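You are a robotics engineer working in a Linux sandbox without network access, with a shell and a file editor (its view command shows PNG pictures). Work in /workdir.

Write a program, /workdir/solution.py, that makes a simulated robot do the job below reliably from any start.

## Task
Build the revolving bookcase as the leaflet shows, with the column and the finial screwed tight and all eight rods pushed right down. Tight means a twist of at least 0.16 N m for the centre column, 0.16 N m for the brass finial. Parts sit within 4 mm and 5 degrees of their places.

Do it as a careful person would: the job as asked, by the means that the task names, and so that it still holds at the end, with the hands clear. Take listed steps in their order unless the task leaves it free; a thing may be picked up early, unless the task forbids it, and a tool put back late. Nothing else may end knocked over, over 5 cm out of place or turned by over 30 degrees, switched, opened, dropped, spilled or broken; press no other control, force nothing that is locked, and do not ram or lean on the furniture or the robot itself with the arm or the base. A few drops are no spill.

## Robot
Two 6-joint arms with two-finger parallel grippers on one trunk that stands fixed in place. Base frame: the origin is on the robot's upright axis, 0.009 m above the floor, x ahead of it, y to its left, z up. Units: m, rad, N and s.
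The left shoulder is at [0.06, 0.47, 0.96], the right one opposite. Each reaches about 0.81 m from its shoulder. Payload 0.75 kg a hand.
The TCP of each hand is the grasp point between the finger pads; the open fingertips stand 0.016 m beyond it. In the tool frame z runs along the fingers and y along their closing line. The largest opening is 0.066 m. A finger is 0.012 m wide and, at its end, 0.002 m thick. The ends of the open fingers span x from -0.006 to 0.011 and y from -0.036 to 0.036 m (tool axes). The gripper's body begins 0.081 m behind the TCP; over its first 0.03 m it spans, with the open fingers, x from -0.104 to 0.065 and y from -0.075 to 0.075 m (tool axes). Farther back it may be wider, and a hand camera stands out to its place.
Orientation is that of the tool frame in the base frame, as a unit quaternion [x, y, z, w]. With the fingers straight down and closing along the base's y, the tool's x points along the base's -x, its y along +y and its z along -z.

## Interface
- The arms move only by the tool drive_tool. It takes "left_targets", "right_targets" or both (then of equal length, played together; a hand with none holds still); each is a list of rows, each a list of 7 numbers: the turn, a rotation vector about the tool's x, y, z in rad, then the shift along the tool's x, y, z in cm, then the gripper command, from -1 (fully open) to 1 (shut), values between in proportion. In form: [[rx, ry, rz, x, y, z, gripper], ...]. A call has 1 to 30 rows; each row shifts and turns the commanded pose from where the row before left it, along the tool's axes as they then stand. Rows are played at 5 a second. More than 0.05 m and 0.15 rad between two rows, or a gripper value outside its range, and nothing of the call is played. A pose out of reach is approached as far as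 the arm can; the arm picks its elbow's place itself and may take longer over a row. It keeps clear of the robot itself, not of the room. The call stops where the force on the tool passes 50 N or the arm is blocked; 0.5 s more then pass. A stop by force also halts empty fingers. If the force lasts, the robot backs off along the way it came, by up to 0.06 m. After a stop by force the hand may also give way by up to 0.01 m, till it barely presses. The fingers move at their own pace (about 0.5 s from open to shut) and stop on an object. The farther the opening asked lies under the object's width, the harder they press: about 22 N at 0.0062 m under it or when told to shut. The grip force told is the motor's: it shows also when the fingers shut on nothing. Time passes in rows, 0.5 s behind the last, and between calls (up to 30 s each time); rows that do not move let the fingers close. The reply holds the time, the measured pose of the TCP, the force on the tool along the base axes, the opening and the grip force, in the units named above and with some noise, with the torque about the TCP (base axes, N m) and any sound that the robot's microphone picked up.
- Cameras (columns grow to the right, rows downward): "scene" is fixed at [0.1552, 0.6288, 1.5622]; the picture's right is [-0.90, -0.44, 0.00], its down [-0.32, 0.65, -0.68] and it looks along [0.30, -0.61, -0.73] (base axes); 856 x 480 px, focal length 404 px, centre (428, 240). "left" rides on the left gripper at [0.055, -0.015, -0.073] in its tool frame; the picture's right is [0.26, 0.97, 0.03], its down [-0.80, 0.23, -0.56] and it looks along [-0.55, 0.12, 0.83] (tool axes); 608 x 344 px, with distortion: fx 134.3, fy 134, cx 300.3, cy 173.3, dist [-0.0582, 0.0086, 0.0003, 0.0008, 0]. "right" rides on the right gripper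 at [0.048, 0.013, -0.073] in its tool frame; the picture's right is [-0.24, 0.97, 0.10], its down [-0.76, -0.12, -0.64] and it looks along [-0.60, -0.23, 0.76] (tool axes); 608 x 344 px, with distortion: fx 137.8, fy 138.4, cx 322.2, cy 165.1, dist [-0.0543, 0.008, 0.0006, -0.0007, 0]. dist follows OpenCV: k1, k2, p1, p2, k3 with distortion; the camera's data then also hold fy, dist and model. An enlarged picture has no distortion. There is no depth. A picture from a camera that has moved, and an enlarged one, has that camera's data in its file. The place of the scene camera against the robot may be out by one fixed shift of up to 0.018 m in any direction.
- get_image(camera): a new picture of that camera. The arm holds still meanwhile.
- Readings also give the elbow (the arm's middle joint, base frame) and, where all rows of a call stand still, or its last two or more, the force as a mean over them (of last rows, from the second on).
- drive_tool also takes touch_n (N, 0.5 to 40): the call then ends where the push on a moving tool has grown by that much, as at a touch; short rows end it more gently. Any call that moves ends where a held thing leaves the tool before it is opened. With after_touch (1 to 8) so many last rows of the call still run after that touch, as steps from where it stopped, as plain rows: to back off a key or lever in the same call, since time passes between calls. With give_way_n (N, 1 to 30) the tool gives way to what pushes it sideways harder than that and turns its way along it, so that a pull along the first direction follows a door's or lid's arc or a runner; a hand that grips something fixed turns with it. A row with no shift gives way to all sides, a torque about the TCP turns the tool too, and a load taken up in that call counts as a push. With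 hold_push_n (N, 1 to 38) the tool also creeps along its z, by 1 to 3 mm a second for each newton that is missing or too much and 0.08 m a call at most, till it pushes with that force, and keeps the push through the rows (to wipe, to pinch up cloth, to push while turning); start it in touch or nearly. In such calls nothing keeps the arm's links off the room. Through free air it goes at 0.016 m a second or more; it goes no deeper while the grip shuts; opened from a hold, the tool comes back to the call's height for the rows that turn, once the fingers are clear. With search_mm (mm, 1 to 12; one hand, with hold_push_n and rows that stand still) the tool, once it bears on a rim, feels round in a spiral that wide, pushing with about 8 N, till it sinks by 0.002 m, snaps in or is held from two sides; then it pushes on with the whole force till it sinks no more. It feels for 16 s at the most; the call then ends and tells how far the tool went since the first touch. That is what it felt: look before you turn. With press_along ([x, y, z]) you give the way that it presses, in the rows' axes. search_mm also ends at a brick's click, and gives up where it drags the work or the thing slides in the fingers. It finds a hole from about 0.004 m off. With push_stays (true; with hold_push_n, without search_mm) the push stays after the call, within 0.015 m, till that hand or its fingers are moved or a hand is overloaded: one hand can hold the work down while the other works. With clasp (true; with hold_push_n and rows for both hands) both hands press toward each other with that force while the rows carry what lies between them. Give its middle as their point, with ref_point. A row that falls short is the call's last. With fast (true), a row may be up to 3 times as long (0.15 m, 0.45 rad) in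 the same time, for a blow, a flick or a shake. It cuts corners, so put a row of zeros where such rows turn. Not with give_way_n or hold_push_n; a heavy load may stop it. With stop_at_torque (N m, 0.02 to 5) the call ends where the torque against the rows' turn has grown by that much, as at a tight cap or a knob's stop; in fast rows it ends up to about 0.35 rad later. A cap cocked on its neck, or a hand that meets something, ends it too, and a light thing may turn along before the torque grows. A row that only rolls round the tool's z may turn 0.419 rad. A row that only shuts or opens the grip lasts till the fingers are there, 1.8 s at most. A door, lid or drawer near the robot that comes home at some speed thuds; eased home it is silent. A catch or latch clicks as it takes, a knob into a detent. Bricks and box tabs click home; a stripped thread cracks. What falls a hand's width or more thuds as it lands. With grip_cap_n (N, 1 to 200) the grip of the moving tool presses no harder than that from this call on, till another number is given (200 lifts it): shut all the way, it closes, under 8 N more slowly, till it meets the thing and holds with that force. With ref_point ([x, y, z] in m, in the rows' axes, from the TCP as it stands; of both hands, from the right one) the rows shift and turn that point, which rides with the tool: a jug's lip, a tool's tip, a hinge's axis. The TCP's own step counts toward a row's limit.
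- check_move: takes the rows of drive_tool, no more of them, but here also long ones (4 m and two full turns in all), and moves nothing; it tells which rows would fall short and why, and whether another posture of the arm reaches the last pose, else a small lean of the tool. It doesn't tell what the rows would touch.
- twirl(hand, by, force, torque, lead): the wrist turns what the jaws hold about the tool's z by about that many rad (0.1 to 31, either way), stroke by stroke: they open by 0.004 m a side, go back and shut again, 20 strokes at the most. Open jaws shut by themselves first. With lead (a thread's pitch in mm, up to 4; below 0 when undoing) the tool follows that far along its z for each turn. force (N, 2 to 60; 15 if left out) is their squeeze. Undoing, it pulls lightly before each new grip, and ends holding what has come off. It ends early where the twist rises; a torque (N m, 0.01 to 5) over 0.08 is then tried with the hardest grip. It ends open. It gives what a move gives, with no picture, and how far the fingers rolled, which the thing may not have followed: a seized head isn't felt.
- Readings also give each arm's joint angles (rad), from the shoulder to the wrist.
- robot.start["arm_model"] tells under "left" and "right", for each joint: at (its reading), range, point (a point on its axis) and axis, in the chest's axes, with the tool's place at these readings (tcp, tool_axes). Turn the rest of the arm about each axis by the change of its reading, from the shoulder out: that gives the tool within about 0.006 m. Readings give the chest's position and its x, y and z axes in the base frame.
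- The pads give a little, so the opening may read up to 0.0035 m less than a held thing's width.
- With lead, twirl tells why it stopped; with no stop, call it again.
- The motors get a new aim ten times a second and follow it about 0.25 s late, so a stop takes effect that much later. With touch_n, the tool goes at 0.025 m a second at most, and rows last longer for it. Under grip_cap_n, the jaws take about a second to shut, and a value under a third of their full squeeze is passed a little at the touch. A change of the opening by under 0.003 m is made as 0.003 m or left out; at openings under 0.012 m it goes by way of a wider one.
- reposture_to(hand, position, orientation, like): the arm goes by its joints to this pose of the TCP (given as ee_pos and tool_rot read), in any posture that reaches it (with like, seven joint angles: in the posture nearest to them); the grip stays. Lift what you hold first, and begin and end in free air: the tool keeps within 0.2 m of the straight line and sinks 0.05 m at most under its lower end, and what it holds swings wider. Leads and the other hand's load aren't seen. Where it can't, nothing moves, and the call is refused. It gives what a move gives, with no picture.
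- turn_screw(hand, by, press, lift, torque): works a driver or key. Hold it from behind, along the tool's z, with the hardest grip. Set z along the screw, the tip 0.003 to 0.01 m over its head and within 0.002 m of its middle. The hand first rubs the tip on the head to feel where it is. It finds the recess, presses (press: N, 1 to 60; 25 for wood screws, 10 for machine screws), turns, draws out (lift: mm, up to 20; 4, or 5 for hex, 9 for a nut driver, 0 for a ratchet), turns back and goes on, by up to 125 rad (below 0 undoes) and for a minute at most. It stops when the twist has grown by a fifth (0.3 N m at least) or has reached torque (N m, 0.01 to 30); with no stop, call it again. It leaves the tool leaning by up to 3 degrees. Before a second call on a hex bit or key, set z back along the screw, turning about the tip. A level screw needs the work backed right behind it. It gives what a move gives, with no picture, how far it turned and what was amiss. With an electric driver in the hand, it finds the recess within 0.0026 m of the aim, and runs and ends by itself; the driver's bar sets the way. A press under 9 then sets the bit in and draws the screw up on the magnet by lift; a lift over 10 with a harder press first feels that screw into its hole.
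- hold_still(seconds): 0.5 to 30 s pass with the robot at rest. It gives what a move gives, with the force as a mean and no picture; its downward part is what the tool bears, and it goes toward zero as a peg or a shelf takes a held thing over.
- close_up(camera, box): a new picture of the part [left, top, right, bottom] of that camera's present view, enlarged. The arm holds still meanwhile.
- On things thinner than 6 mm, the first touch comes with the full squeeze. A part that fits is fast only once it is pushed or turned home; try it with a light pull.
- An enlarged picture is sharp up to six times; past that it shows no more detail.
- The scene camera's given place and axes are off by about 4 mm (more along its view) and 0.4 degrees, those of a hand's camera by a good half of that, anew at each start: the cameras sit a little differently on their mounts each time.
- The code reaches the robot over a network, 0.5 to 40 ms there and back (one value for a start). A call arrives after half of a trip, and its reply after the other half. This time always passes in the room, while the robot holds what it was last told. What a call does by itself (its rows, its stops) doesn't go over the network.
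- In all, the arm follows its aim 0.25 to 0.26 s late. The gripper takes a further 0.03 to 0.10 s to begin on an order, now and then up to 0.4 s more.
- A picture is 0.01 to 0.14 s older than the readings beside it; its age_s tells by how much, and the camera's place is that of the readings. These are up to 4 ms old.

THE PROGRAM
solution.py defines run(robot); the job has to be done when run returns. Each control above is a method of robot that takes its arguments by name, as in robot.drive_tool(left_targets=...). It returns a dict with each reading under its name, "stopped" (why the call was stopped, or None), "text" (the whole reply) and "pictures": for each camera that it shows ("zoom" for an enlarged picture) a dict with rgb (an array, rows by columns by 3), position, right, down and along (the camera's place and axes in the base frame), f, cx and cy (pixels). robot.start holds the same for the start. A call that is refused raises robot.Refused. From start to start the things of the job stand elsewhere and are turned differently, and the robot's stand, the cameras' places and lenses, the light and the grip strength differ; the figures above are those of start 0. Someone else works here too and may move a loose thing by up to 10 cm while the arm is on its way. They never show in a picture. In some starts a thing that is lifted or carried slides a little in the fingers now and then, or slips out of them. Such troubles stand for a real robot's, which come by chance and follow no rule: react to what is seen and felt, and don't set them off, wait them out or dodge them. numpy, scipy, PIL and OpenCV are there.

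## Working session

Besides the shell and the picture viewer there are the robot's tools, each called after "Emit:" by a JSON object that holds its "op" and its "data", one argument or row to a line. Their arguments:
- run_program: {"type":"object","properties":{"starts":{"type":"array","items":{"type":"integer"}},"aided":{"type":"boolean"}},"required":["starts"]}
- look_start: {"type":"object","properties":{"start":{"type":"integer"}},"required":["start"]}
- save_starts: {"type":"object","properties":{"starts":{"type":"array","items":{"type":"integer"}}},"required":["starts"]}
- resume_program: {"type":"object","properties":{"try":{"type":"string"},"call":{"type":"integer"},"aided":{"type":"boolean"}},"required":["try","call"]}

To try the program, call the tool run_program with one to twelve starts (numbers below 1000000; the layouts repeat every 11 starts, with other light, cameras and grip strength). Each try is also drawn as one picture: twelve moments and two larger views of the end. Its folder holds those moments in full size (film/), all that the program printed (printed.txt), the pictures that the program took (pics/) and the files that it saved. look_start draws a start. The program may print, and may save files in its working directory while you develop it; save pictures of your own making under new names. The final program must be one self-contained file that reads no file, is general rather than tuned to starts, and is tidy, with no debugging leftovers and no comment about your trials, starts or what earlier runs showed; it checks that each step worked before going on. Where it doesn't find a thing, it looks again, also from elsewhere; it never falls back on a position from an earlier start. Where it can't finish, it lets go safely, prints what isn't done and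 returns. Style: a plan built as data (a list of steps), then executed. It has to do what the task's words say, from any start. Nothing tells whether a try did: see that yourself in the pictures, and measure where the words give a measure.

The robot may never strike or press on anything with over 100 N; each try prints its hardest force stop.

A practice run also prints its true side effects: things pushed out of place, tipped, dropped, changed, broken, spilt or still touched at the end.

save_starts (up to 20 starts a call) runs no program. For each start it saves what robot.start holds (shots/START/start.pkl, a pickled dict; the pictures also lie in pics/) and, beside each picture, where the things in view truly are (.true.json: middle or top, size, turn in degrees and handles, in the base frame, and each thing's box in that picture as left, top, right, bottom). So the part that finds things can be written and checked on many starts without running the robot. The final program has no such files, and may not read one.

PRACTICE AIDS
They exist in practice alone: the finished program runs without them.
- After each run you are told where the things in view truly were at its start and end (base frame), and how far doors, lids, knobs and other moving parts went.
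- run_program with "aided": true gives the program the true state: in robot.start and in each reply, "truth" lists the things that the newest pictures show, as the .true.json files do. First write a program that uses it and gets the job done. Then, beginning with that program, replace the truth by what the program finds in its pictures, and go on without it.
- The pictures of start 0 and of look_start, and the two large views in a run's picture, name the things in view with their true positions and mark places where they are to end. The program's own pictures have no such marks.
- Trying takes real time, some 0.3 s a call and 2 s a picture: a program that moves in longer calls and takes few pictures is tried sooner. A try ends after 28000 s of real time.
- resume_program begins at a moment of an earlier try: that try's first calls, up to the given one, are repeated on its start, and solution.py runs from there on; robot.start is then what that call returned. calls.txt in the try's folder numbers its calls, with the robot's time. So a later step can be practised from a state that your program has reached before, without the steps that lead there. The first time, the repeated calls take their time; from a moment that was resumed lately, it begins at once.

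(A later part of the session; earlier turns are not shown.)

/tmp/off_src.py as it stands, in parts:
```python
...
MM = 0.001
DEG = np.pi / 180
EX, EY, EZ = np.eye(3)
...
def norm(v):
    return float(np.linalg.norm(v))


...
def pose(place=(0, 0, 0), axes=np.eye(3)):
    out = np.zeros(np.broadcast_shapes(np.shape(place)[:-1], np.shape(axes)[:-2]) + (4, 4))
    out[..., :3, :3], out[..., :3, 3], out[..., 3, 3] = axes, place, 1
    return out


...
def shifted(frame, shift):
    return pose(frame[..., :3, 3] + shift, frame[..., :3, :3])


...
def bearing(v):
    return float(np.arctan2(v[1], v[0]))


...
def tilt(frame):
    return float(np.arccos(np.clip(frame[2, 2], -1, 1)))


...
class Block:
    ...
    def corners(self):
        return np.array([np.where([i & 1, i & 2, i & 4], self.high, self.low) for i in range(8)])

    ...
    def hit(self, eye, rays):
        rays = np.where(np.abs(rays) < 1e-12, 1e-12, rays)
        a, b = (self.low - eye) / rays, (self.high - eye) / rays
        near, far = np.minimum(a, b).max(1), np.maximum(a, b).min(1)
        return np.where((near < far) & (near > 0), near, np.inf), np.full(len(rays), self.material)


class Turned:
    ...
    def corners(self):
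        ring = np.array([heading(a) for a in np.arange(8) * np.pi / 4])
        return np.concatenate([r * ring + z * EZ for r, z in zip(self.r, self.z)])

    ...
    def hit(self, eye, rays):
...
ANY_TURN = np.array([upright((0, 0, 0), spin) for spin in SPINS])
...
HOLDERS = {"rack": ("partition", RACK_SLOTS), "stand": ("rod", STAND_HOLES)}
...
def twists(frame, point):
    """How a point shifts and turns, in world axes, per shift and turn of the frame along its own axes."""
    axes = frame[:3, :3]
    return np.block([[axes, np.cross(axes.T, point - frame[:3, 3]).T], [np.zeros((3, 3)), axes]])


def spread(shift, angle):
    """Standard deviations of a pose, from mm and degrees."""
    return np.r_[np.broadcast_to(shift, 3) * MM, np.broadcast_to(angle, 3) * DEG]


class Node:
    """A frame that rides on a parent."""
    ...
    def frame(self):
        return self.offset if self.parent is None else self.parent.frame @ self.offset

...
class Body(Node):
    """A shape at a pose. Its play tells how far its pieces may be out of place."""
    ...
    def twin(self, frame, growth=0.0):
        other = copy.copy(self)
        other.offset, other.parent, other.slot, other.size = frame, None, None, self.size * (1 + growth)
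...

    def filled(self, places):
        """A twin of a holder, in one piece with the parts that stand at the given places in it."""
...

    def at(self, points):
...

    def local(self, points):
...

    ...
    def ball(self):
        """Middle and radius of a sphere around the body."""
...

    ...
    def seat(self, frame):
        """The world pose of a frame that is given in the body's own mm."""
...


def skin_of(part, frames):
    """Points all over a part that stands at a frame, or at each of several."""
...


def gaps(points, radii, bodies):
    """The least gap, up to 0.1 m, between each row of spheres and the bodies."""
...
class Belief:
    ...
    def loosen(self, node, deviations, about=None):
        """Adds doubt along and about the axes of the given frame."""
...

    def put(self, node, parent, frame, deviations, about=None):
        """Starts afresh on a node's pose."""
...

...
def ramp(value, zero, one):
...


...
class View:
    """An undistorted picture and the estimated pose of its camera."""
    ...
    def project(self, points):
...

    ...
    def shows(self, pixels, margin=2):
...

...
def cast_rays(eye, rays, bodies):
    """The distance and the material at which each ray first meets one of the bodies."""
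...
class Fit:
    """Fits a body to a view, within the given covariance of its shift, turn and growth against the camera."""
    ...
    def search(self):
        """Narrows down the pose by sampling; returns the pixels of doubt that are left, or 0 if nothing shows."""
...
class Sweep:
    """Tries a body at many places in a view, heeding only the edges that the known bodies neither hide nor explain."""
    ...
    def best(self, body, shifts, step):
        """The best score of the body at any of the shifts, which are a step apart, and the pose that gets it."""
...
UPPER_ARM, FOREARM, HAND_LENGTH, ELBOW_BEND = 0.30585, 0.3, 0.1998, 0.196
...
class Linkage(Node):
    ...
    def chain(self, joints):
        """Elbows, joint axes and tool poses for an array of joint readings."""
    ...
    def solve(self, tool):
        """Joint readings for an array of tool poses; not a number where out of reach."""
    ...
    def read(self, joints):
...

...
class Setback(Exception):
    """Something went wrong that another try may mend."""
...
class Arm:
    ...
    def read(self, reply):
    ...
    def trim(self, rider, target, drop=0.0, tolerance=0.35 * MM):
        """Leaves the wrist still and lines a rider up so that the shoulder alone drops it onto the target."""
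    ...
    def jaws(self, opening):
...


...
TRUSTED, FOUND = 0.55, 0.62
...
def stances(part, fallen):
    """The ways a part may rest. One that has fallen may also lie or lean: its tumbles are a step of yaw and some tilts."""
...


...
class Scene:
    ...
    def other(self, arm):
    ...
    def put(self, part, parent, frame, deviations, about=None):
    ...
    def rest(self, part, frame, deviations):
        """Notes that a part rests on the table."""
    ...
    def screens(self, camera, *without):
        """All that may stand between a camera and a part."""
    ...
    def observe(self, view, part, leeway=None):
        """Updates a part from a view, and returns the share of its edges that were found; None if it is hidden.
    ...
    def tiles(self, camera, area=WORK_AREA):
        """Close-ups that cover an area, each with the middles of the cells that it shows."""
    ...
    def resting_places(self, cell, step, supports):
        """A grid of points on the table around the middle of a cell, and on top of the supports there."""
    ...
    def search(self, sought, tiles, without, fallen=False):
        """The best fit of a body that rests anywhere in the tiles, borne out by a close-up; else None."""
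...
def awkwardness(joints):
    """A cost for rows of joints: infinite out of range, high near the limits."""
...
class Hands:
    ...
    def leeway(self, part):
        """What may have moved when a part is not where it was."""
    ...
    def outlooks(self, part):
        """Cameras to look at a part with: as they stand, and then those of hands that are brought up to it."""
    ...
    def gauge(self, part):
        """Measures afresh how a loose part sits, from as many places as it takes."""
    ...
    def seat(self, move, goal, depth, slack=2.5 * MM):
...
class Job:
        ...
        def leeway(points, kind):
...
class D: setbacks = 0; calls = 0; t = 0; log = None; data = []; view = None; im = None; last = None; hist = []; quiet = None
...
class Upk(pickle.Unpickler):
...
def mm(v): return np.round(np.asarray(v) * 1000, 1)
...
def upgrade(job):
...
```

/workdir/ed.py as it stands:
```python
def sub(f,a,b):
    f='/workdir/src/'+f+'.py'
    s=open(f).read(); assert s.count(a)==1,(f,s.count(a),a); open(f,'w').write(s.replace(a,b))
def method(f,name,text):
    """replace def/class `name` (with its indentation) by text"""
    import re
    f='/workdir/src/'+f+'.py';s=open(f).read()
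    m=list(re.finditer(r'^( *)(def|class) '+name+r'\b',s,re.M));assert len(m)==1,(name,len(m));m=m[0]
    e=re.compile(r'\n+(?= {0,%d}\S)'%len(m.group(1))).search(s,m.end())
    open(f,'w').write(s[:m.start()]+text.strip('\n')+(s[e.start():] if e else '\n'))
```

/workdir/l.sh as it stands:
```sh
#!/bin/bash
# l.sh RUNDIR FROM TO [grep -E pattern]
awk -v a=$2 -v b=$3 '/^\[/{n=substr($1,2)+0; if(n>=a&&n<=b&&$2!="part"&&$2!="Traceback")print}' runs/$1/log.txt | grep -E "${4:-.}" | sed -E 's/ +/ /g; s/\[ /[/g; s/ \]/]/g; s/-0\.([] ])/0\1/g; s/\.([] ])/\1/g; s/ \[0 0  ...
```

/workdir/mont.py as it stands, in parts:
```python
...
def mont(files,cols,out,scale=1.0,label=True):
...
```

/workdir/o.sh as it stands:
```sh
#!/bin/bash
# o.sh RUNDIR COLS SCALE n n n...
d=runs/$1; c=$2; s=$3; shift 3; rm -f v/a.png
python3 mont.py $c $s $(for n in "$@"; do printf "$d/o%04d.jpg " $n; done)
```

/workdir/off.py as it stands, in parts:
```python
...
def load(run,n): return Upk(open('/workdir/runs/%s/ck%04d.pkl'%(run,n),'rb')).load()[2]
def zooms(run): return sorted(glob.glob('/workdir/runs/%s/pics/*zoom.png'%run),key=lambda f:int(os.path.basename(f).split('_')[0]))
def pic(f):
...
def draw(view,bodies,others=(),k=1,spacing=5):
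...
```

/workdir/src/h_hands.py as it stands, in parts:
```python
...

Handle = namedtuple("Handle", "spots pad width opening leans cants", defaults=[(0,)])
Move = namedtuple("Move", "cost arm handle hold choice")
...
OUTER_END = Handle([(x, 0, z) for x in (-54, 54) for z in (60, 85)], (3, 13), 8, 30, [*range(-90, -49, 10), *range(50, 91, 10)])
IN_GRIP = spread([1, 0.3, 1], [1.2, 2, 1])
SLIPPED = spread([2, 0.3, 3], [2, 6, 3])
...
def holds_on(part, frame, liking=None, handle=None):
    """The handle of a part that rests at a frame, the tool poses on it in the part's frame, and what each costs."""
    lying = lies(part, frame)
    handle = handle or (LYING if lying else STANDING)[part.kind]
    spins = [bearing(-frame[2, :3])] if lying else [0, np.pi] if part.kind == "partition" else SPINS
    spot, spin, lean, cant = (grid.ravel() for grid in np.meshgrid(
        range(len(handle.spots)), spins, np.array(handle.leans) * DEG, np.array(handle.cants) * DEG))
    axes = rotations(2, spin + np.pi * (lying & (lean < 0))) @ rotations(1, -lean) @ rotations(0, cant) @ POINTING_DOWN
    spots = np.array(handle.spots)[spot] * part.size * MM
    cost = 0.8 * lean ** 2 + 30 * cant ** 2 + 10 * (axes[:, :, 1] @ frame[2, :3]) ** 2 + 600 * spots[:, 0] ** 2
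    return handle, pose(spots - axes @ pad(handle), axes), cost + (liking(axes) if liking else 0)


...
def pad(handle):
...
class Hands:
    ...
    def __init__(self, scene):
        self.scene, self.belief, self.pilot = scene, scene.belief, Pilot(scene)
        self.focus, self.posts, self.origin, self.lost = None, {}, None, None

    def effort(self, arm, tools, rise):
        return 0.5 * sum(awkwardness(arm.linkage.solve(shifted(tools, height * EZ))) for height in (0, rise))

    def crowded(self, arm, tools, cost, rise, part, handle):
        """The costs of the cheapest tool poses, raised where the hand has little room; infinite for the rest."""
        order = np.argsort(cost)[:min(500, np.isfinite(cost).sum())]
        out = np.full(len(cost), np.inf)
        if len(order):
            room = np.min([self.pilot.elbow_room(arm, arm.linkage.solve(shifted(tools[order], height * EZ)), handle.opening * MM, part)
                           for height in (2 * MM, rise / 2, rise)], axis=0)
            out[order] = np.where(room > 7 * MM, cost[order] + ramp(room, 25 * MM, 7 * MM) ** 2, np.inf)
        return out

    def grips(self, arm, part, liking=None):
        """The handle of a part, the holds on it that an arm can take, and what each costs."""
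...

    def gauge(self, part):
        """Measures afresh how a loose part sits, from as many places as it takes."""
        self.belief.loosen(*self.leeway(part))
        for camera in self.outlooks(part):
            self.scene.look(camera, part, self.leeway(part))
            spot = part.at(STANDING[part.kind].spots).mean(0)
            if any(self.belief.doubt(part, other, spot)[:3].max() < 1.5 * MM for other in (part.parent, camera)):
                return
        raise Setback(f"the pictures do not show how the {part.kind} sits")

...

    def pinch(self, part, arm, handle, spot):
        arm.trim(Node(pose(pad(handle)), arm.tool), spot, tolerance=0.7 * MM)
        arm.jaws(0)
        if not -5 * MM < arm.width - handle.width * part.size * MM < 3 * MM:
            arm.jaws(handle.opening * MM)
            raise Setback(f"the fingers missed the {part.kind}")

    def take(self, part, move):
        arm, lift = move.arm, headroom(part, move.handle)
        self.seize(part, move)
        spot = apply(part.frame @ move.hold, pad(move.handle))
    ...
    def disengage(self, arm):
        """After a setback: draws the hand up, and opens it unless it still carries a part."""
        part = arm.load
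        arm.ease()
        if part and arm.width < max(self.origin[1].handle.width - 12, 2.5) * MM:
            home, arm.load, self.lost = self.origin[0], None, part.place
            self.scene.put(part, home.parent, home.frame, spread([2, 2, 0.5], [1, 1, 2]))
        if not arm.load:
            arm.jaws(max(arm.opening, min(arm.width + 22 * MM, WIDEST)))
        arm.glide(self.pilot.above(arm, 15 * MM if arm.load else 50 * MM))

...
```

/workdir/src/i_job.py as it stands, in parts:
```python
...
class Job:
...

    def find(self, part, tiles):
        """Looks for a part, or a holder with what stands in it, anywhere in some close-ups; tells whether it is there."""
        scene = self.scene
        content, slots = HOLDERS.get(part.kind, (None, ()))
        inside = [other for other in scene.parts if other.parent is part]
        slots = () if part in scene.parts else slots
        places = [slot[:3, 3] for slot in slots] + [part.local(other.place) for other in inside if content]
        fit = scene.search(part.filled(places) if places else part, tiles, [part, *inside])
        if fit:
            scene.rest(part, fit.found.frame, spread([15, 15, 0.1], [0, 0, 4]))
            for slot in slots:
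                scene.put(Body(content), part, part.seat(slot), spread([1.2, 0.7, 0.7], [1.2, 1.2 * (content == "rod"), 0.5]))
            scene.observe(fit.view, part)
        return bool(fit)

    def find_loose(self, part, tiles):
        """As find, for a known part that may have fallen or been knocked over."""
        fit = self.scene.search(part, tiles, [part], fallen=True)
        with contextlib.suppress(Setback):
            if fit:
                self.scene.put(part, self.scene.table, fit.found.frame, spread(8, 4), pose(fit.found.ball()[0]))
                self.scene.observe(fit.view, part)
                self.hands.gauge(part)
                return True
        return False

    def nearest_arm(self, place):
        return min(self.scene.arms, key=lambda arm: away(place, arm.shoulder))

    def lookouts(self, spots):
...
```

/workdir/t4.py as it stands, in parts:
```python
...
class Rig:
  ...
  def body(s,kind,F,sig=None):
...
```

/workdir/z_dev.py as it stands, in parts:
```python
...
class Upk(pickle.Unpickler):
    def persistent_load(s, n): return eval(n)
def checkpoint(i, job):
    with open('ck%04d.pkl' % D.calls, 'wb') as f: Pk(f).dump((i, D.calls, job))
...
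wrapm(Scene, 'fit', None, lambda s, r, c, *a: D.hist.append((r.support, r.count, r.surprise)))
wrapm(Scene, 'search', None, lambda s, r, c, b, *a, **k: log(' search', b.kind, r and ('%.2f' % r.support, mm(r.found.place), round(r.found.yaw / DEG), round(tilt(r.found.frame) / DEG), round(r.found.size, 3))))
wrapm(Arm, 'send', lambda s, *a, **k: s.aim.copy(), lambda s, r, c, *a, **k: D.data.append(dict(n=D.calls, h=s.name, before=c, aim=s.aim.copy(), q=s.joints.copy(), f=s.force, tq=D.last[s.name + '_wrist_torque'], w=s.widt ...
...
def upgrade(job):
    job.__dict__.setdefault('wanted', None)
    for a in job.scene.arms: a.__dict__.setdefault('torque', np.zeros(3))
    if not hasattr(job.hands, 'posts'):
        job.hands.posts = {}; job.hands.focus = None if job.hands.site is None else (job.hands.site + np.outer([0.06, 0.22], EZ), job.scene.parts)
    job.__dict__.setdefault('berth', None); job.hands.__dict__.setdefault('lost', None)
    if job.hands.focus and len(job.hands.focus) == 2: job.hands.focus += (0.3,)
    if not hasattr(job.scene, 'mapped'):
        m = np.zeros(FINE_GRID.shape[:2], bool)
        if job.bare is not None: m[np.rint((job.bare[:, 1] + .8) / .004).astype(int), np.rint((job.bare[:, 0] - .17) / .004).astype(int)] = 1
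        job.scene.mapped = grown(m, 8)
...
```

View /workdir/v/a.png

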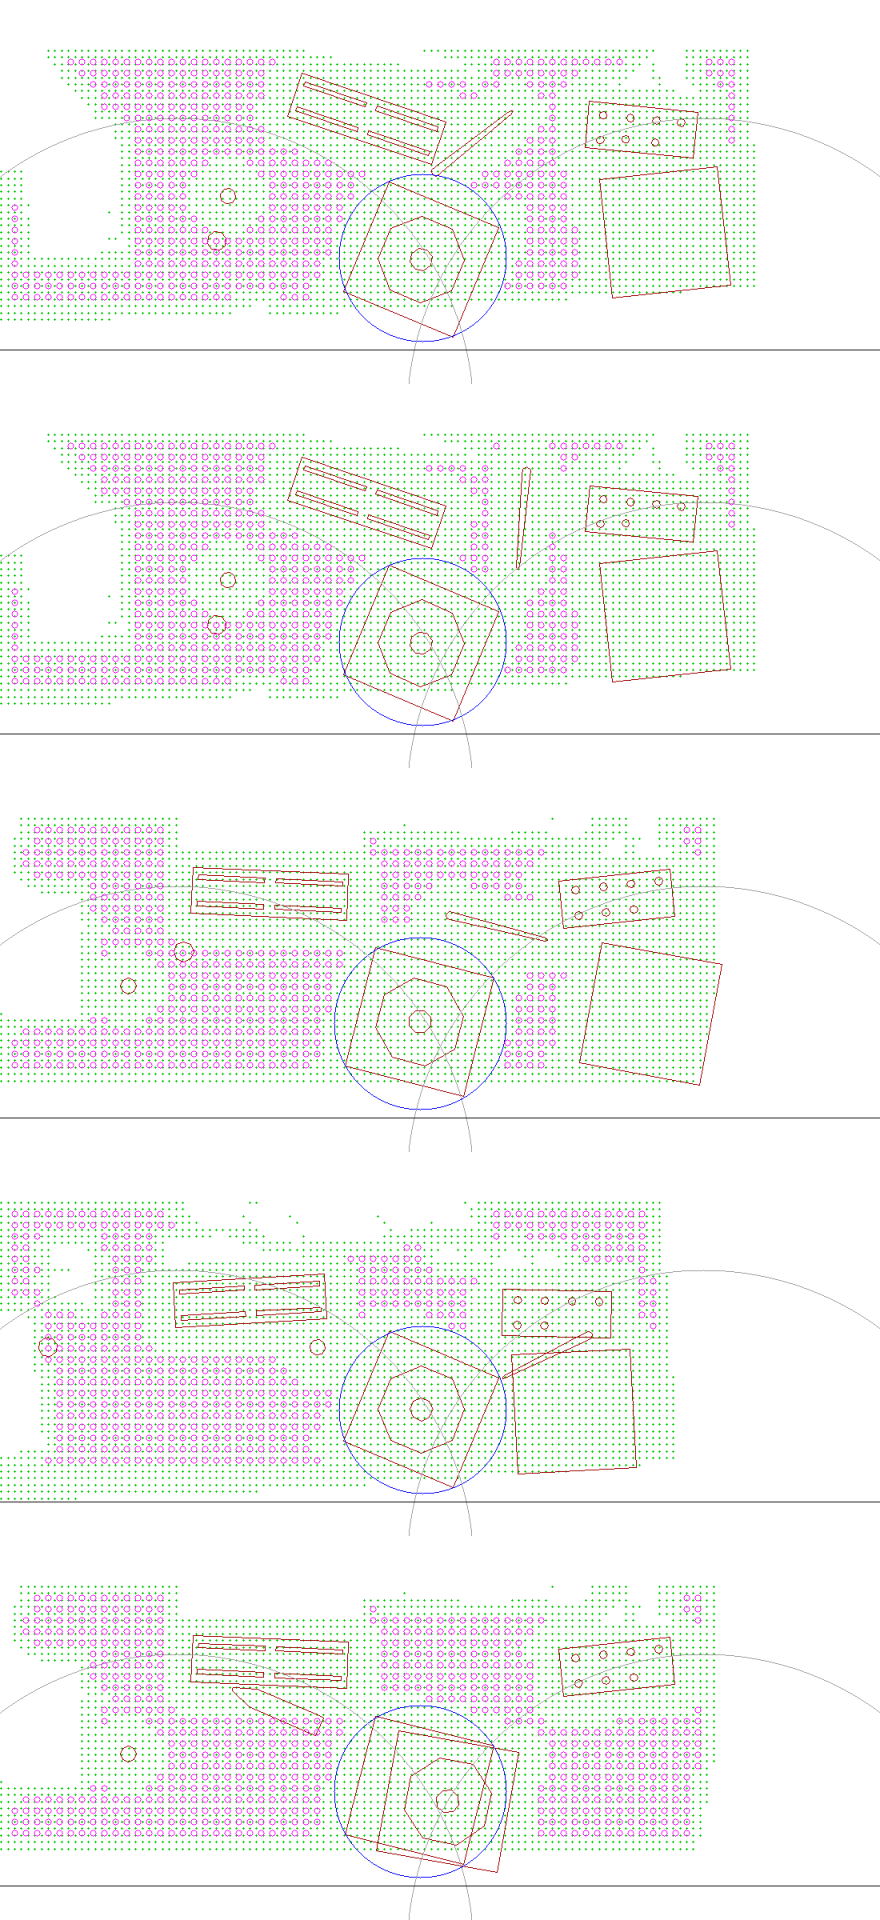

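```bash
cd /workdir && ./l.sh 032_start109 181 303 'take|trim|jaws|SETB|sink' | cut -c1-110; ./l.sh 032_start109 476 533 'take|trim|jaws|SETB|sink|travel|short|release'; ./o.sh 032_start109 3 0.7 192 239 264
```

```text
[181] take finial [271.7 425.8 748.9] left 3.5 dir [-8 -100 0] [.8 11 11.9]
[191] trim 3 off [-.6 1 -.3]
[192] jaws left 28.3 moved [.3 -.1 0] F [-.8 .6 .8]
[200] sink False {} miss [-.4 .9 -7.8] push 1 [1, 7] F [-1.8 -.2 8.1]
[202] jaws left 54.4 moved [-.1 -.3 .3] F [-.4 .2 1]
[204] take finial [375.9 514.1 744.2] left 3.13 dir [-8 -100 0] [.8 11 11.9]
[214] trim 4 off [-1 .1 -1.4]
[215] jaws left 28.3 moved [0 -.1 0] F [-.1 -.1 .4]
[224] sink False {} miss [-2 .3 -6.4] push -0 [0, 1, 2, 7] F [-4.8 -2.1 10.6]
[226] jaws left 54.4 moved [.5 -.7 .3] F [1.7 .2 -.1]
[228] SETBACK the finial is out of reach fetch <- make_room <- act
[230] jaws left 65.9 moved F [-.1 .2 -.8]
[232] take finial [377.1 537.7 744.5] left 2.55 dir [-7 -96 -26] [.8 9.8 14.7]
[241] trim 3 off [.2 -.5 -.3]
[242] jaws left 28.3 moved [0 .1 0] F [-2.4 -.4 .8]
[243] SETBACK stopped in row 8 (left hand): the held thing left the tool; the commanded pose is now the measur
[245] jaws left 22.1 moved [-.2 .8 .1] F [.3 0 -.1]
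[258] take finial [373.5 536.3 745.4] left 2.51 dir [0 -97 -26] [0 9.8 14.7]
[266] trim 1 off [-.3 .4 .7]
[267] jaws left 28.3 moved [.5 .2 -.5] F [-2.8 0 1.8]
[268] SETBACK stopped in row 15 (left hand): the held thing left the tool; the commanded pose is now the measu
[270] jaws left 22.1 moved [-.2 .8 0] F [-.2 .2 .1]
[282] take finial [382.3 560.1 750.5] left 3.05 dir [2 -100 0] [-.2 11 11.9]
[290] trim 2 off [.8 .4 1.4]
[291] jaws left 29.0 moved [0 .1 0] F [-2.1 -1 0]
[299] sink False {} miss [-.5 .3 -7.1] push 1 [1, 1, 8] F [-2.5 .4 9]
[301] jaws left 54.0 moved [0 -.1 -.2] F [-.3 -.1 .5]
[303] take finial [374.5 582.2 744.5] left 1.82 dir [1 -77 -64] [-.1 6.5 18.3]
[476] take rod [335.3 -87 786] right 3.06 dir [0 -97 -26] [0 12.9 177.8]
[478] travel right [228 54.8 848.5] miss [-2.5 -.7 2.3] q [76 60 35 -13 96 127] cpu .0
[484] trim 1 off [.7 -.2 .6]
[485] jaws right 12.6 moved [0 .5 -.4] F [-1.5 -6.7 1.6]
[492] travel right [546.1 -405.3 967.2] miss [1.2 -.3 8] q [-15 35 87 74 88 56] cpu .1
[509] trim 1 off [2 -.4 4.9]
[512] sink True {'swinging': True} miss [.5 -.5 1.3] push -0 [0, 0, 0] F [-2.7 1 .3]
[522] sink False {} miss [-4 -2.5 -1.1] push 0 [0, 0, 1, 1, 0, 3, 6, 7, 8, 9] F [-1.9 -1 9.5]
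[526] shortfall -.8
[526] release at [1.6 -1.7 -1] tilt .7
[528] trim 2 off [.4 .6 .3]
[530] jaws right 29.6 moved F [.1 -.1 -.3]
[533] take rod [548.2 -392.6 736] right .21 dir [-24 -24 -94] [1.2 1.2 191.7][ WARN:0@0.006] global loadsave.cpp:275 findDecoder imread_('runs/032_start109/o0192.jpg'): can't open/read file: check file path/integrity
[ WARN:0@0.006] global loadsave.cpp:275 findDecoder imread_('runs/032_start109/o0239.jpg'): can't open/read file: check file path/integrity
[ WARN:0@0.006] global loadsave.cpp:275 findDecoder imread_('runs/032_start109/o0264.jpg'): can't open/read file: check file path/integrity
Traceback (most recent call last):
  File "/workdir/mont.py", line 14, in <module>
    mont(sys.argv[3:],int(sys.argv[1]),'/workdir/v/a.png',float(sys.argv[2]))
    ~~~~^^^^^^^^^^^^^^^^^^^^^^^^^^^^^^^^^^^^^^^^^^^^^^^^^^^^^^^^^^^^^^^^^^^^^
  File "/workdir/mont.py", line 4, in mont
    h=max(i.shape[0] for i in ims);w=max(i.shape[1] for i in ims)
  File "/workdir/mont.py", line 4, in <genexpr>
    h=max(i.shape[0] for i in ims);w=max(i.shape[1] for i in ims)
          ^^^^^^^
AttributeError: 'NoneType' object has no attribute 'shape'
```

```bash
cd /workdir && python3 - <<'E'
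from ed import *
f='h_hands'
s=open('src/h_hands.py').read()
a=s.index('Handle = namedtuple');b=s.index('IN_GRIP =')
s=s[:a]+'''Handle = namedtuple("Handle", "spots pad opening leans cants", defaults=[(0,)])
Move = namedtuple("Move", "cost arm handle hold choice")

STANDING = {
    "foot": Handle([(0, 0, 48)], (2, 6), 44, range(0, 61, 10)),
    "ring": Handle([(0, 0, 6)], (3, 13), 64, range(-10, 31, 10)),
    "shelf": Handle([(0, 0, 25)], (3, 13), 64, range(-10, 51, 10)),
    "column": Handle([(0, 0, 114)], (1, 13), 62, range(-10, 51, 10)),
    "partition": Handle([(x, 0, 134) for x in (0, -22, 22, -44, 44)], (3, 13), 32, range(-70, 71, 10), range(-25, 26, 5)),
    "top": Handle([(0, 0, 17)], (3, 13), 64, range(-10, 41, 10)),
    "rod": Handle([(0, 0, 180)], (3, 13), 34, range(-30, 61, 10)),
    "finial": Handle([(0, 0, 7)], (1, 13), 54, range(-10, 31, 10)),
}
ACROSS = [side * lean for side in (1, -1) for lean in (45, 50, 60, 75, 90, 110, 130)]
LYING = {
    "ring": Handle([(0, 0, 8)], (3, 11), 64, ACROSS),
    "column": Handle([(0, 0, z) for z in (74, 40, 8, 117)], (3, 8), 52, ACROSS),
    "rod": Handle([(0, 0, z) for z in (179, 145, 110, 75, 40)], (3, 13.5), 24, ACROSS),
    "finial": Handle([(0, 0, 8)], (3, 9), 48, ACROSS),
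}
OUTER_END = Handle([(x, 0, z) for x in (-54, 54) for z in (60, 85)], (3, 13), 30, [*range(-90, -49, 10), *range(50, 91, 10)])
'''+s[b:]
open('src/h_hands.py','w').write(s)
sub(f,'''    spins = [bearing(-frame[2, :3])] if lying else''','''    spins = bearing(-frame[2, :3]) + np.arange(-24, 25, 8) * DEG if lying else''')
sub(f,'''    cost = 0.8 * lean ** 2 + 30 * cant ** 2 + 10 * (axes[:, :, 1] @ frame[2, :3]) ** 2 + 600 * spots[:, 0] ** 2
''','''    cost = 0.8 * lean ** 2 + 30 * cant ** 2 + 10 * (axes[:, :, 1] @ frame[2, :3]) ** 2 + 600 * spots[:, 0] ** 2 + lying * np.sqrt(spot)
''')
sub(f,'''        return 0.5 * sum(awkwardness(arm.linkage.solve(shifted(tools, height * EZ))) for height in (0, rise))
''','''        cost = 0.5 * sum(awkwardness(arm.linkage.solve(shifted(tools, height * EZ))) for height in (0, rise))
        return np.where(tools[..., 2, 3] - HAND_LENGTH * tools[..., 2, 2] > self.scene.height + 60 * MM, cost, np.inf)
''')
method(f,'pinch','''
    def pinch(self, part, arm, handle, spot):
        arm.trim(Node(pose(pad(handle)), arm.tool), spot, tolerance=0.7 * MM)
        arm.jaws(0)
        across = arm.tool.frame[:3, 1]
        self.girth = 2 * (0.1 - cast_rays(spot - 0.1 * across, across[None], [part])[0][0])
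        if not -min(5 * MM, 0.65 * self.girth) < arm.width - self.girth < 3 * MM:
            arm.jaws(handle.opening * MM)
            raise Setback(f"the fingers missed the {part.kind}")
''')
sub(f,'max(self.origin[1].handle.width - 12, 2.5) * MM','max(self.girth - 12 * MM, 2 * MM)')
sub(f,'self.focus, self.posts, self.origin, self.lost = None, {}, None, None','self.focus, self.posts, self.origin, self.girth, self.lost = None, {}, None, 0.0, None')
E
grep -n '\.width' src/h_hands.py src/i_job.py; cat > t2.py <<'E'
from off import *
for r,n in [('032_start104',539),('032_start104',597),('032_start109',733),('032_start105',810),('032_start109',914),('032_start109',228)]:
    job=load(r,n);upgrade(job);D.job=job;p=job.wanted;h=job.hands
    print(r,n,p.kind,mm(p.place),mm(p.at([0,0,179])))
    for arm in job.scene.arms:
        t=time.time();handle,holds,cost=h.grips(arm,p)
        print('  ',arm.name,len(cost),'%.1fs'%(time.time()-t),[(round(cost[k],1),mm(holds[k][2,3]),np.round(100*(p.frame@holds[k])[:3,2])) for k in np.argsort(cost)[:3]])
E
timeout 200 python3 t2.py; cat fake.py
```

```text
src/h_hands.py:210:        if not -min(5 * MM, 0.65 * self.girth) < arm.width - self.girth < 3 * MM:
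src/h_hands.py:352:        if part and arm.width < max(self.girth - 12 * MM, 2 * MM):
src/h_hands.py:356:            arm.jaws(max(arm.opening, min(arm.width + 22 * MM, WIDEST)))
"""fake.py CK... : plays the plan from a checkpoint on an ideal robot without pictures (planner test)"""
import sys,glob,os
src=''.join(open(f).read() for f in sorted(glob.glob('/workdir/src/*.py')))+open('/workdir/z_dev.py').read()
open('/tmp/fake_src.py','w').write(src)
exec(compile(src,'/tmp/fake_src.py','exec'),globals())
PLAY[:]=1e-6; STRICT=0
class Fake:
    class Refused(Exception): pass
    def __init__(s,job): s.job=job;s.F={a.name:a.nominal.forward(a.joints) for a in job.scene.arms};s.w={'left':.066,'right':.066};s.t=0
    def drive_tool(s,**k):
        for h in s.F:
            for r in k.get(h+'_targets',[]):
                s.F[h]=s.F[h]@pose(np.array(r[3:6])/100,turn(r[:3]));s.w[h]=(1-r[6])*.033 or D.width;s.t+=.2
        s.t+=.5;o=dict(stopped=None,text='',time=s.t)
        for h,F in s.F.items(): o.update({h+'_ee_pos':F[:3,3],h+'_tool_rot':Rotation.from_matrix(F[:3,:3]).as_quat(),h+'_gripper_width':s.w[h],h+'_ft_force':[0,0,0],h+'_wrist_torque':[0,0,0]})
        return o
D.width=0
wrapm(Hands,'pinch',lambda s,part,arm,handle,*a,**k:setattr(D,'width',handle.width*MM*part.size))
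def blind():
    Scene.view=lambda *a,**k:None
    Scene.observe=lambda *a,**k:0.9
if os.path.exists('/workdir/fake_extra.py'): exec(open('/workdir/fake_extra.py').read())
if __name__=='__main__':
  blind()
  for ck in sys.argv[1:]:
    first,D.calls,job=Upk(open('/workdir/'+ck,'rb')).load()
    d='/tmp/fake/'+ck.split('/')[-2];os.makedirs(d,exist_ok=True);os.chdir(d);D.log=open('log.txt','w')
    upgrade(job);first+=ck.startswith('ck/')
    for a in job.scene.arms: a.aim=a.joints
    D.robot=Fake(job);t=time.process_time()
    try:
        for i,s in list(enumerate(PLAN))[first:]: traced(i,s).action(job,*s.arguments)
        print(ck,'ok',D.calls,'cpu %.0f'%(time.process_time()-t),mm(job.site))
    except (Exception, Abort) as e:
        print(ck,i,s.title,repr(e),job.site is not None and mm(job.site));log(traceback.format_exc())
        if not isinstance(e,Abort): print(traceback.format_exc()[-900:]);break
    state(job)Traceback (most recent call last):
  File "/workdir/t2.py", line 3, in <module>
    job=load(r,n);upgrade(job);D.job=job;p=job.wanted;h=job.hands
  File "/workdir/off.py", line 9, in load
    def load(run,n): return Upk(open('/workdir/runs/%s/ck%04d.pkl'%(run,n),'rb')).load()[2]
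                            ~~~~~~~~~~~~~~~~~~~~~~~~~~~~~~~~~~~~~~~~~~~~~~~~~~~~~~~~~~^^
TypeError: Handle.__new__() takes from 5 to 6 positional arguments but 7 were given
```

```bash
cd /workdir && python3 - <<'E'
s=open('z_dev.py').read()
s=s.replace("    def persistent_load(s, n): return eval(n)\n","    def persistent_load(s, n): return OldHandle if n == 'Handle' else eval(n)\nclass OldHandle:\n    def __new__(c, *a): return Handle(*(a[:2] + a[3:] if len(a) == 6 else a))\n")
s=s.replace("job.hands.__dict__.setdefault('lost', None)","job.hands.__dict__.setdefault('lost', None); job.hands.__dict__.setdefault('girth', 0.01)")
open('z_dev.py','w').write(s)
s=open('fake.py').read()
s=s.replace("lambda s,part,arm,handle,*a,**k:setattr(D,'width',handle.width*MM*part.size)","lambda s,part,arm,handle,spot:setattr(D,'width',2*(0.1-cast_rays(spot-0.1*arm.tool.frame[:3,1],arm.tool.frame[None,:3,1],[part])[0][0]))")
open('fake.py','w').write(s)
E
timeout 200 python3 t2.py; cat fake_extra.py; cat fk.sh
```

```text
032_start104 539 rod [ 602.2 -127.9  747.1] [494.9   7.4 750.1]
   left 0 0.0s []
   right 0 0.0s []
032_start104 597 rod [ 470.7 -137.8  746. ] [ 642.6 -153.7  749.4]
   left 0 0.0s []
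   right 37 0.0s [(4.6, 165.2, array([ 37.,  10., -92.])), (4.7, 170.9, array([ 37.,  10., -92.])), (4.8, 75.4, array([   2.,   -0., -100.]))]
032_start109 733 rod [ 493.4 -191.5  731.8] [536.3 -19.4 731.9]
   left 0 0.0s []
   right 0 0.0s []
032_start105 810 rod [ 397.4 -111.4  750.5] [ 472.1 -262.3  788.5]
   left 0 0.0s []
   right 98 0.2s [(2.7, 173.2, array([ 22.,  16., -96.])), (2.7, 179.0, array([ 22.,  16., -96.])), (3.1, 175.6, array([ 34.,  -7., -94.]))]
032_start109 914 column [460.2 216.1 745.6] [530.9 378.9 748.4]
   left 41 0.1s [(3.7, 7.1, array([  3., -28., -96.])), (3.8, 70.4, array([ 26., -10., -96.])), (3.8, 76.4, array([ 26., -10., -96.]))]
   right 0 0.0s []
032_start109 228 finial [377.1 537.7 744.5] [552.6 564.4 744.5]
   left 23 0.0s [(1.6, 15.0, array([-48., -19., -86.])), (1.7, 13.2, array([-26.,  -4., -97.])), (2.1, 16.4, array([-67., -30., -68.]))]
   right 0 0.0s []

_sink=Arm.sink
def _fs(s,goal,force=8,swinging=False):
    _sink(s,goal if swinging else shifted(goal,2*MM*EZ),force,swinging);return swinging
Arm.sink=_fs
Arm.press=lambda s,f,roll=0:(s.send([s.joints+roll*ROLL]),setattr(s,'torque',np.array([0,0,0 if f else .3])))
Hands.gauge=lambda s,p:8
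_st=Job.straighten
def _st2(s):
    for p in s.fitted('partition'): p.offset=p.offset@pose(axes=turn(EX*4.5*DEG))
    _st(s)
Job.straighten=_st2
PLAN=[s._replace(action=_st2) if s.action is _st else s for s in PLAN]
#!/bin/bash
cd /workdir; (timeout 550 python3 fake.py ck/s{0,1,2,3,4}/ck0000.pkl & timeout 550 python3 fake.py ck/s{5,7,8,9,10}/ck0000.pkl; wait)
```

```bash
cd /workdir && python3 - <<'E'
from ed import *
sub('h_hands','for height in (2 * MM, rise / 2, rise)]','for height in (4 * MM, rise / 2, rise)]')
E
sed -i "s/^    print(r,n,p.kind/    if p.corners()[:,2].min()<job.scene.height: job.scene.rest(p,p.frame,spread(2,1))\n    print(r,n,p.kind/" t2.py; timeout 200 python3 t2.py; ls runs/032_start10[459]/seek*.pkl | tr '\n' ' ' | sed 's/runs\/032_start//g; s/.pkl//g; s/seek//g'
```

```text
032_start104 539 rod [ 602.2 -127.9  747.6] [494.9   7.4 750.6]
   left 0 0.0s []
   right 19 0.0s [(5.3, 103.1, array([ 21.,  18., -96.])), (5.3, 109.1, array([ 21.,  18., -96.])), (5.3, 73.0, array([ 36.,  -2., -93.]))]
032_start104 597 rod [ 470.7 -137.8  747.1] [ 642.6 -153.7  750.6]
   left 0 0.0s []
   right 95 0.0s [(4.3, 165.2, array([ 37.,  10., -92.])), (4.4, 170.9, array([ 37.,  10., -92.])), (4.5, 75.4, array([   2.,   -0., -100.]))]
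032_start109 733 rod [ 493.4 -191.5  736.7] [536.3 -19.4 736.8]
   left 0 0.0s []
   right 78 0.0s [(4.3, 77.4, array([   0.,    0., -100.])), (4.4, 46.0, array([  7., -28., -96.])), (4.4, 42.7, array([   0.,    0., -100.]))]
032_start105 810 rod [ 397.4 -111.4  750.5] [ 472.1 -262.3  788.5]
   left 0 0.0s []
   right 100 0.2s [(2.7, 173.2, array([ 22.,  16., -96.])), (2.7, 179.0, array([ 22.,  16., -96.])), (3.1, 175.6, array([ 34.,  -7., -94.]))]
032_start109 914 column [460.2 216.1 747.7] [530.9 378.9 750.5]
   left 55 0.1s [(3.5, 70.4, array([ 26., -10., -96.])), (3.7, 7.1, array([  3., -28., -96.])), (3.7, 76.4, array([ 26., -10., -96.]))]
   right 0 0.0s []
032_start109 228 finial [377.1 537.7 744.5] [552.6 564.4 744.5]
   left 23 0.0s [(1.6, 15.0, array([-48., -19., -86.])), (1.6, 13.2, array([-26.,  -4., -97.])), (1.9, 16.4, array([-67., -30., -68.]))]
   right 0 0.0s []
104/0143 104/0216 104/0246 104/0532 104/0594 104/0652 104/0710 105/0141 105/0148 105/0207 105/0316 105/0421 105/0455 105/0541 105/0548 105/0557 105/0585 105/0611 105/0619 105/0627 105/0633 105/0668 105/0673 105/0681 105/0708 105/0712 105/0719 105/0726 105/0754 105/0803 105/0864 105/0925 109/0173 109/0177 109/0250 109/0254 109/0274 109/0278 109/0464 109/0562 109/0570 109/0578 109/0603 109/0610 109/0619 109/0625 109/0633 109/0670 109/0697 109/0716 109/0781 109/0863 109/0870 109/0875 109/0910 
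```

```bash
cd /workdir && cat > t3.py <<'E'
from off import *
def load_seek(r,n):
    job,sought,T=Upk(open('runs/%s/seek%04d.pkl'%(r,n),'rb')).load();upgrade(job);Z=zooms(r);sc=job.scene
    cams={'scene':sc.camera,**{a.name:a.camera for a in sc.arms}};tiles=[]
    for k,name,frame,f,c in T:
        v=View(pic(Z[k]),cams[name]);assert abs(v.f-f)<.3;v.frame=frame;tiles.append((v,c))
    return job,sought,tiles
if __name__=='__main__':
  os.chdir('/workdir');ims=[]
  for a in sys.argv[1:]:
    r,n=a.split(':');job,p,tiles=load_seek('032_start'+r,int(n));D.job=job;sc=job.scene
    fits=[];F=Fit.__init__
    def g(s,*a): F(s,*a);fits.append(s)
    Fit.__init__=g
    sc.view=lambda cam,pts,m=0:max((v for v,c in tiles),key=lambda v:v.shows(v.project(pts)).mean()+1e-6*v.f)
    D.job=None;os.chdir('/tmp');t=time.time();res=sc.search(p,tiles,[p],True);os.chdir('/workdir');Fit.__init__=F
    print(a,tiles[0][0].camera.name,len(tiles),'%.0fs'%(time.time()-t))
    others=[o for o in sc.parts if o is not p]
    for f in (res if isinstance(res,list) else sorted(fits,key=lambda f:-f.support)[:5]):
        print('   %.2f n%d'%(f.support,f.count),mm(f.found.ball()[0]).round(),'tilt %.0f'%(tilt(f.found.frame)/DEG),'gap %.0f'%(gaps(skin_of(f.found,f.found.frame)[None],0,others)[0]/MM))
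    v=max((v for v,c in tiles),key=lambda v:-norm(v.project(np.array([.51,-.1,.74]))-v.size/2))
    ims.append(draw(v,[f.found for f in fits[:20] if f.view is v]))
  mont(ims,2,'v/a.png',.8)
E
timeout 300 python3 t3.py 109:562 109:570 109:578 109:610
```

```text
109:562 scene 1 9s
   0.70 n53 [ 564. -223.  800.] tilt 140 gap -11
   0.51 n54 [ 524. -275.  800.] tilt 139 gap -17
   0.48 n75 [515. -99. 736.] tilt 88 gap 35
   0.46 n81 [ 515. -102.  735.] tilt 93 gap 31
   0.43 n80 [502. -80. 768.] tilt 110 gap 51
109:570 right 2 25s
   0.90 n57 [ 515. -100.  735.] tilt 88 gap 35
   0.89 n53 [ 516. -100.  734.] tilt 88 gap 34
   0.82 n50 [ 515. -100.  735.] tilt 90 gap 34
   0.82 n50 [515. -99. 735.] tilt 90 gap 35
   0.82 n50 [516. -99. 734.] tilt 91 gap 34
109:578 scene 5 59s
   0.87 n65 [501. -85. 764.] tilt 121 gap 59
   0.85 n55 [ 514. -101.  735.] tilt 86 gap 33
   0.80 n61 [ 514. -103.  735.] tilt 92 gap 32
   0.79 n61 [ 514. -104.  736.] tilt 89 gap 33
   0.78 n64 [502. -82. 766.] tilt 108 gap 51
109:610 right 2 26s
   0.90 n39 [ 530. -330.  801.] tilt 142 gap -18
   0.86 n50 [515. -99. 734.] tilt 89 gap 36
   0.86 n50 [515. -99. 734.] tilt 89 gap 36
   0.83 n48 [515. -99. 735.] tilt 89 gap 36
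   0.78 n50 [498. -59. 802.] tilt 42 gap 64
```

View /workdir/v/a.png

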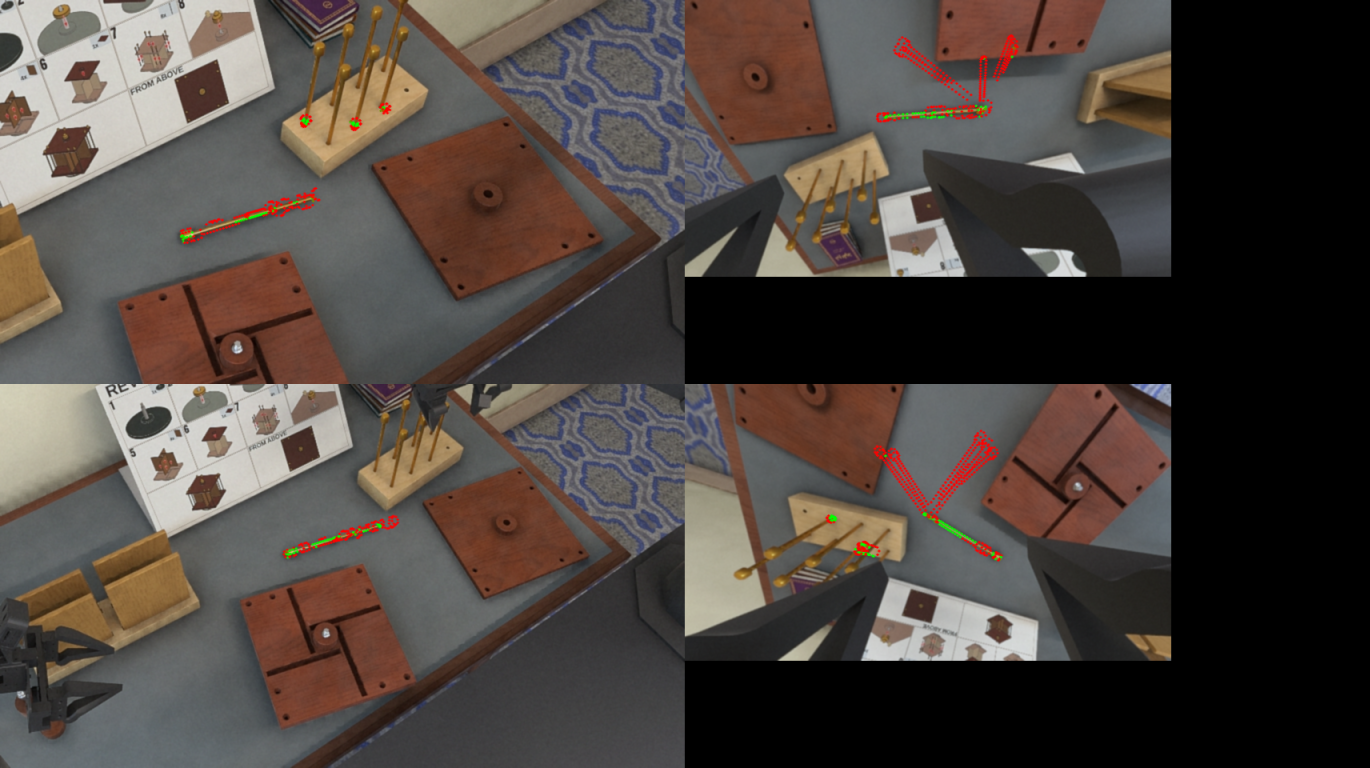

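```bash
cd /workdir && python3 - <<'E'
from ed import *
method('f_scene','search','''
    def unease(self, body, others):
        """From 0 up, how far a body cuts into the table or the others, or lacks their support under its middle."""
        points = skin_of(body, body.frame)
        clear = np.minimum(gaps(points[:, None], 0, others), points[:, 2] - self.height)
        props = (points[clear < max(clear.min(), 0) + 12 * MM] - body.ball()[0]) @ ANY_TURN[:, :3, 0].T
        return ramp(abs(clear.min()), 4 * MM, 12 * MM) + ramp(-props.max(0).min(), 20 * MM, 50 * MM)

    def search(self, sought, tiles, without, fallen=False):
        """The fits of a body that rests anywhere in the tiles, each borne out by a close-up; the likeliest comes first."""
        step = np.clip(0.07 * sought.ball()[1], 3 * MM, {"stand": 6, "rod": 4}.get(sought.kind, 10) * MM)
        supports = [part for part in self.parts + [self.plinth] if fallen and part not in without]
        growth = 0.008 + np.sqrt(self.belief.covariance[0, 0])
        bodies, hits = [sought.twin(stance) for stance in stances(sought, fallen)], []
        for view, cells in tiles:
            sweep = Sweep(view, self.screens(view.camera, *without))
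            for spots in (self.resting_places(cell, step, supports) for cell in cells):
                hits += [(*sweep.best(body, spots, step), view) for body in bodies]

        def refit(view, frame, reach, sway):
            part = sought.twin(frame)
            root = np.diag(np.r_[np.zeros(6), growth])
            root[:6, :6] = twists(pose(part.ball()[0]), part.place) * (spread(reach + 2, sway) if fallen else spread([reach, reach, 0.5], [0, 0, 5]))
            return Fit(view, part, self.screens(view.camera, *without), root @ root.T)

        def merit(fit):
            return fit.support - (0.3 * self.unease(fit.found, supports) if fallen else 0)

        rough = [(score, refit(view, frame, step / MM, 5)) for score, frame, view in sorted(hits, key=lambda hit: -hit[0])[:30 if fallen else 10]]
        rough = [fit for score, fit in sorted(rough, key=lambda pair: -pair[0] - merit(pair[1])) if fit.count >= 20]
        close = []
        for fit in rough[:10 if fallen else 5]:
            if merit(fit) > max(0.35, merit(rough[0]) - 0.2) and all(norm(fit.found.place - c.body.place) > 0.012 for c in close):
                view = self.view(fit.view.camera, fit.found.corners(), 15 * MM)
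                close += [max((refit(view, fit.found.frame, reach, reach) for reach in (1, 3, 5)), key=merit)] if view else []
        return sorted((fit for fit in close if fit.support > FOUND and fit.count >= 30), key=merit, reverse=True)
''')
method('i_job','find','''
    def find(self, part, tiles):
        """Looks for a part, or a holder with what stands in it, anywhere in some close-ups; tells whether it is there."""
        scene = self.scene
        content, slots = HOLDERS.get(part.kind, (None, ()))
        inside = [other for other in scene.parts if other.parent is part]
        slots = () if part in scene.parts else slots
        places = [slot[:3, 3] for slot in slots] + [part.local(other.place) for other in inside if content]
        fits = scene.search(part.filled(places) if places else part, tiles, [part, *inside])
        if fits:
            scene.rest(part, fits[0].found.frame, spread([15, 15, 0.1], [0, 0, 4]))
            for slot in slots:
                scene.put(Body(content), part, part.seat(slot), spread([1.2, 0.7, 0.7], [1.2, 1.2 * (content == "rod"), 0.5]))
            scene.observe(fits[0].view, part)
        return bool(fits)
''')
method('i_job','find_loose','''
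    def find_loose(self, part, tiles):
        """As find, for a known part that may have fallen or been knocked over."""
        scene, others = self.scene, [other for other in self.scene.parts if other is not part] + [self.scene.plinth]
        for fit in scene.search(part, tiles, [part], fallen=True)[:2]:
            with contextlib.suppress(Setback):
                scene.put(part, scene.table, fit.found.frame, spread(8, 4), pose(fit.found.ball()[0]))
                self.hands.gauge(part, fit.view.camera)
                if part.corners()[:, 2].min() < scene.height:
                    scene.rest(part, part.frame, spread(2, 1))
                if scene.unease(part, others) < 0.4:
                    return True
        return False
''')
sub('h_hands','''    def gauge(self, part):
        """Measures afresh how a loose part sits, from as many places as it takes."""
        self.belief.loosen(*self.leeway(part))
        for camera in self.outlooks(part):
''','''    def gauge(self, part, *cameras):
        """Measures how a part sits, from as many places as it takes, beginning with the given cameras."""
        if part.parent is not self.scene.table:
            self.belief.loosen(*self.leeway(part))
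        for camera in itertools.chain(cameras, self.outlooks(part)):
''')
s=open('z_dev.py').read()
s=s.replace("b.kind, r and ('%.2f' % r.support, mm(r.found.place), round(r.found.yaw / DEG), round(tilt(r.found.frame) / DEG), round(r.found.size, 3))))","b.kind, *[('%.2f' % r.support, mm(r.found.place), round(r.found.yaw / DEG), round(tilt(r.found.frame) / DEG), round(r.found.size, 3)) for r in r[:2]]))")
open('z_dev.py','w').write(s)
s=open('t3.py').read()
s=s.replace("    return job,sought,tiles","""    D.close=[]
    for z in Z[k+1:k+6]:
        q=pic(z)
        if norm(np.array(q['position'])-pic(Z[k])['position'])<.001: w=View(q,cams[name]);w.frame=frame;D.close.append(w)
    return job,sought,tiles""")
s=s.replace("max((v for v,c in tiles),key=lambda v:v.shows","max([v for v,c in tiles]+D.close,key=lambda v:v.shows")
s=s.replace("'gap %.0f'%(gaps(skin_of(f.found,f.found.frame)[None],0,others)[0]/MM)","'unease %.1f'%sc.unease(f.found,others),f.view.f")
s=s.replace("    ims.append(draw(v,[f.found for f in fits[:20] if f.view is v]))","    ims+=[draw(f.view,[f.found]) for f in fits[30:33]];print([round(f.support,2) for f in fits[30:]])").replace("mont(ims,2,'v/a.png',.8)","mont(ims,3,'v/a.png',.6)")
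open('t3.py','w').write(s)
E
timeout 300 python3 t3.py 109:562 109:570 109:610
```

```text
109:562 scene 1 8s
   0.92 n140 [ 524. -277.  801.] tilt 139 unease 1.0 3681.1
   0.65 n140 [ 564. -223.  800.] tilt 142 unease 1.0 3681.1
[0.89, 0.92, 0.06, 0.48, 0.49, 0.45, 0.5, 0.65, 0.48, 0.45, 0.42, 0.45]
109:570 right 2 28s
[0.59, 0.59, 0.6, 0.45, 0.35, 0.46]
109:610 right 2 28s
[0.58, 0.58, 0.58, 0.28, 0.4, 0.42, 0.43, 0.38, 0.36]
```

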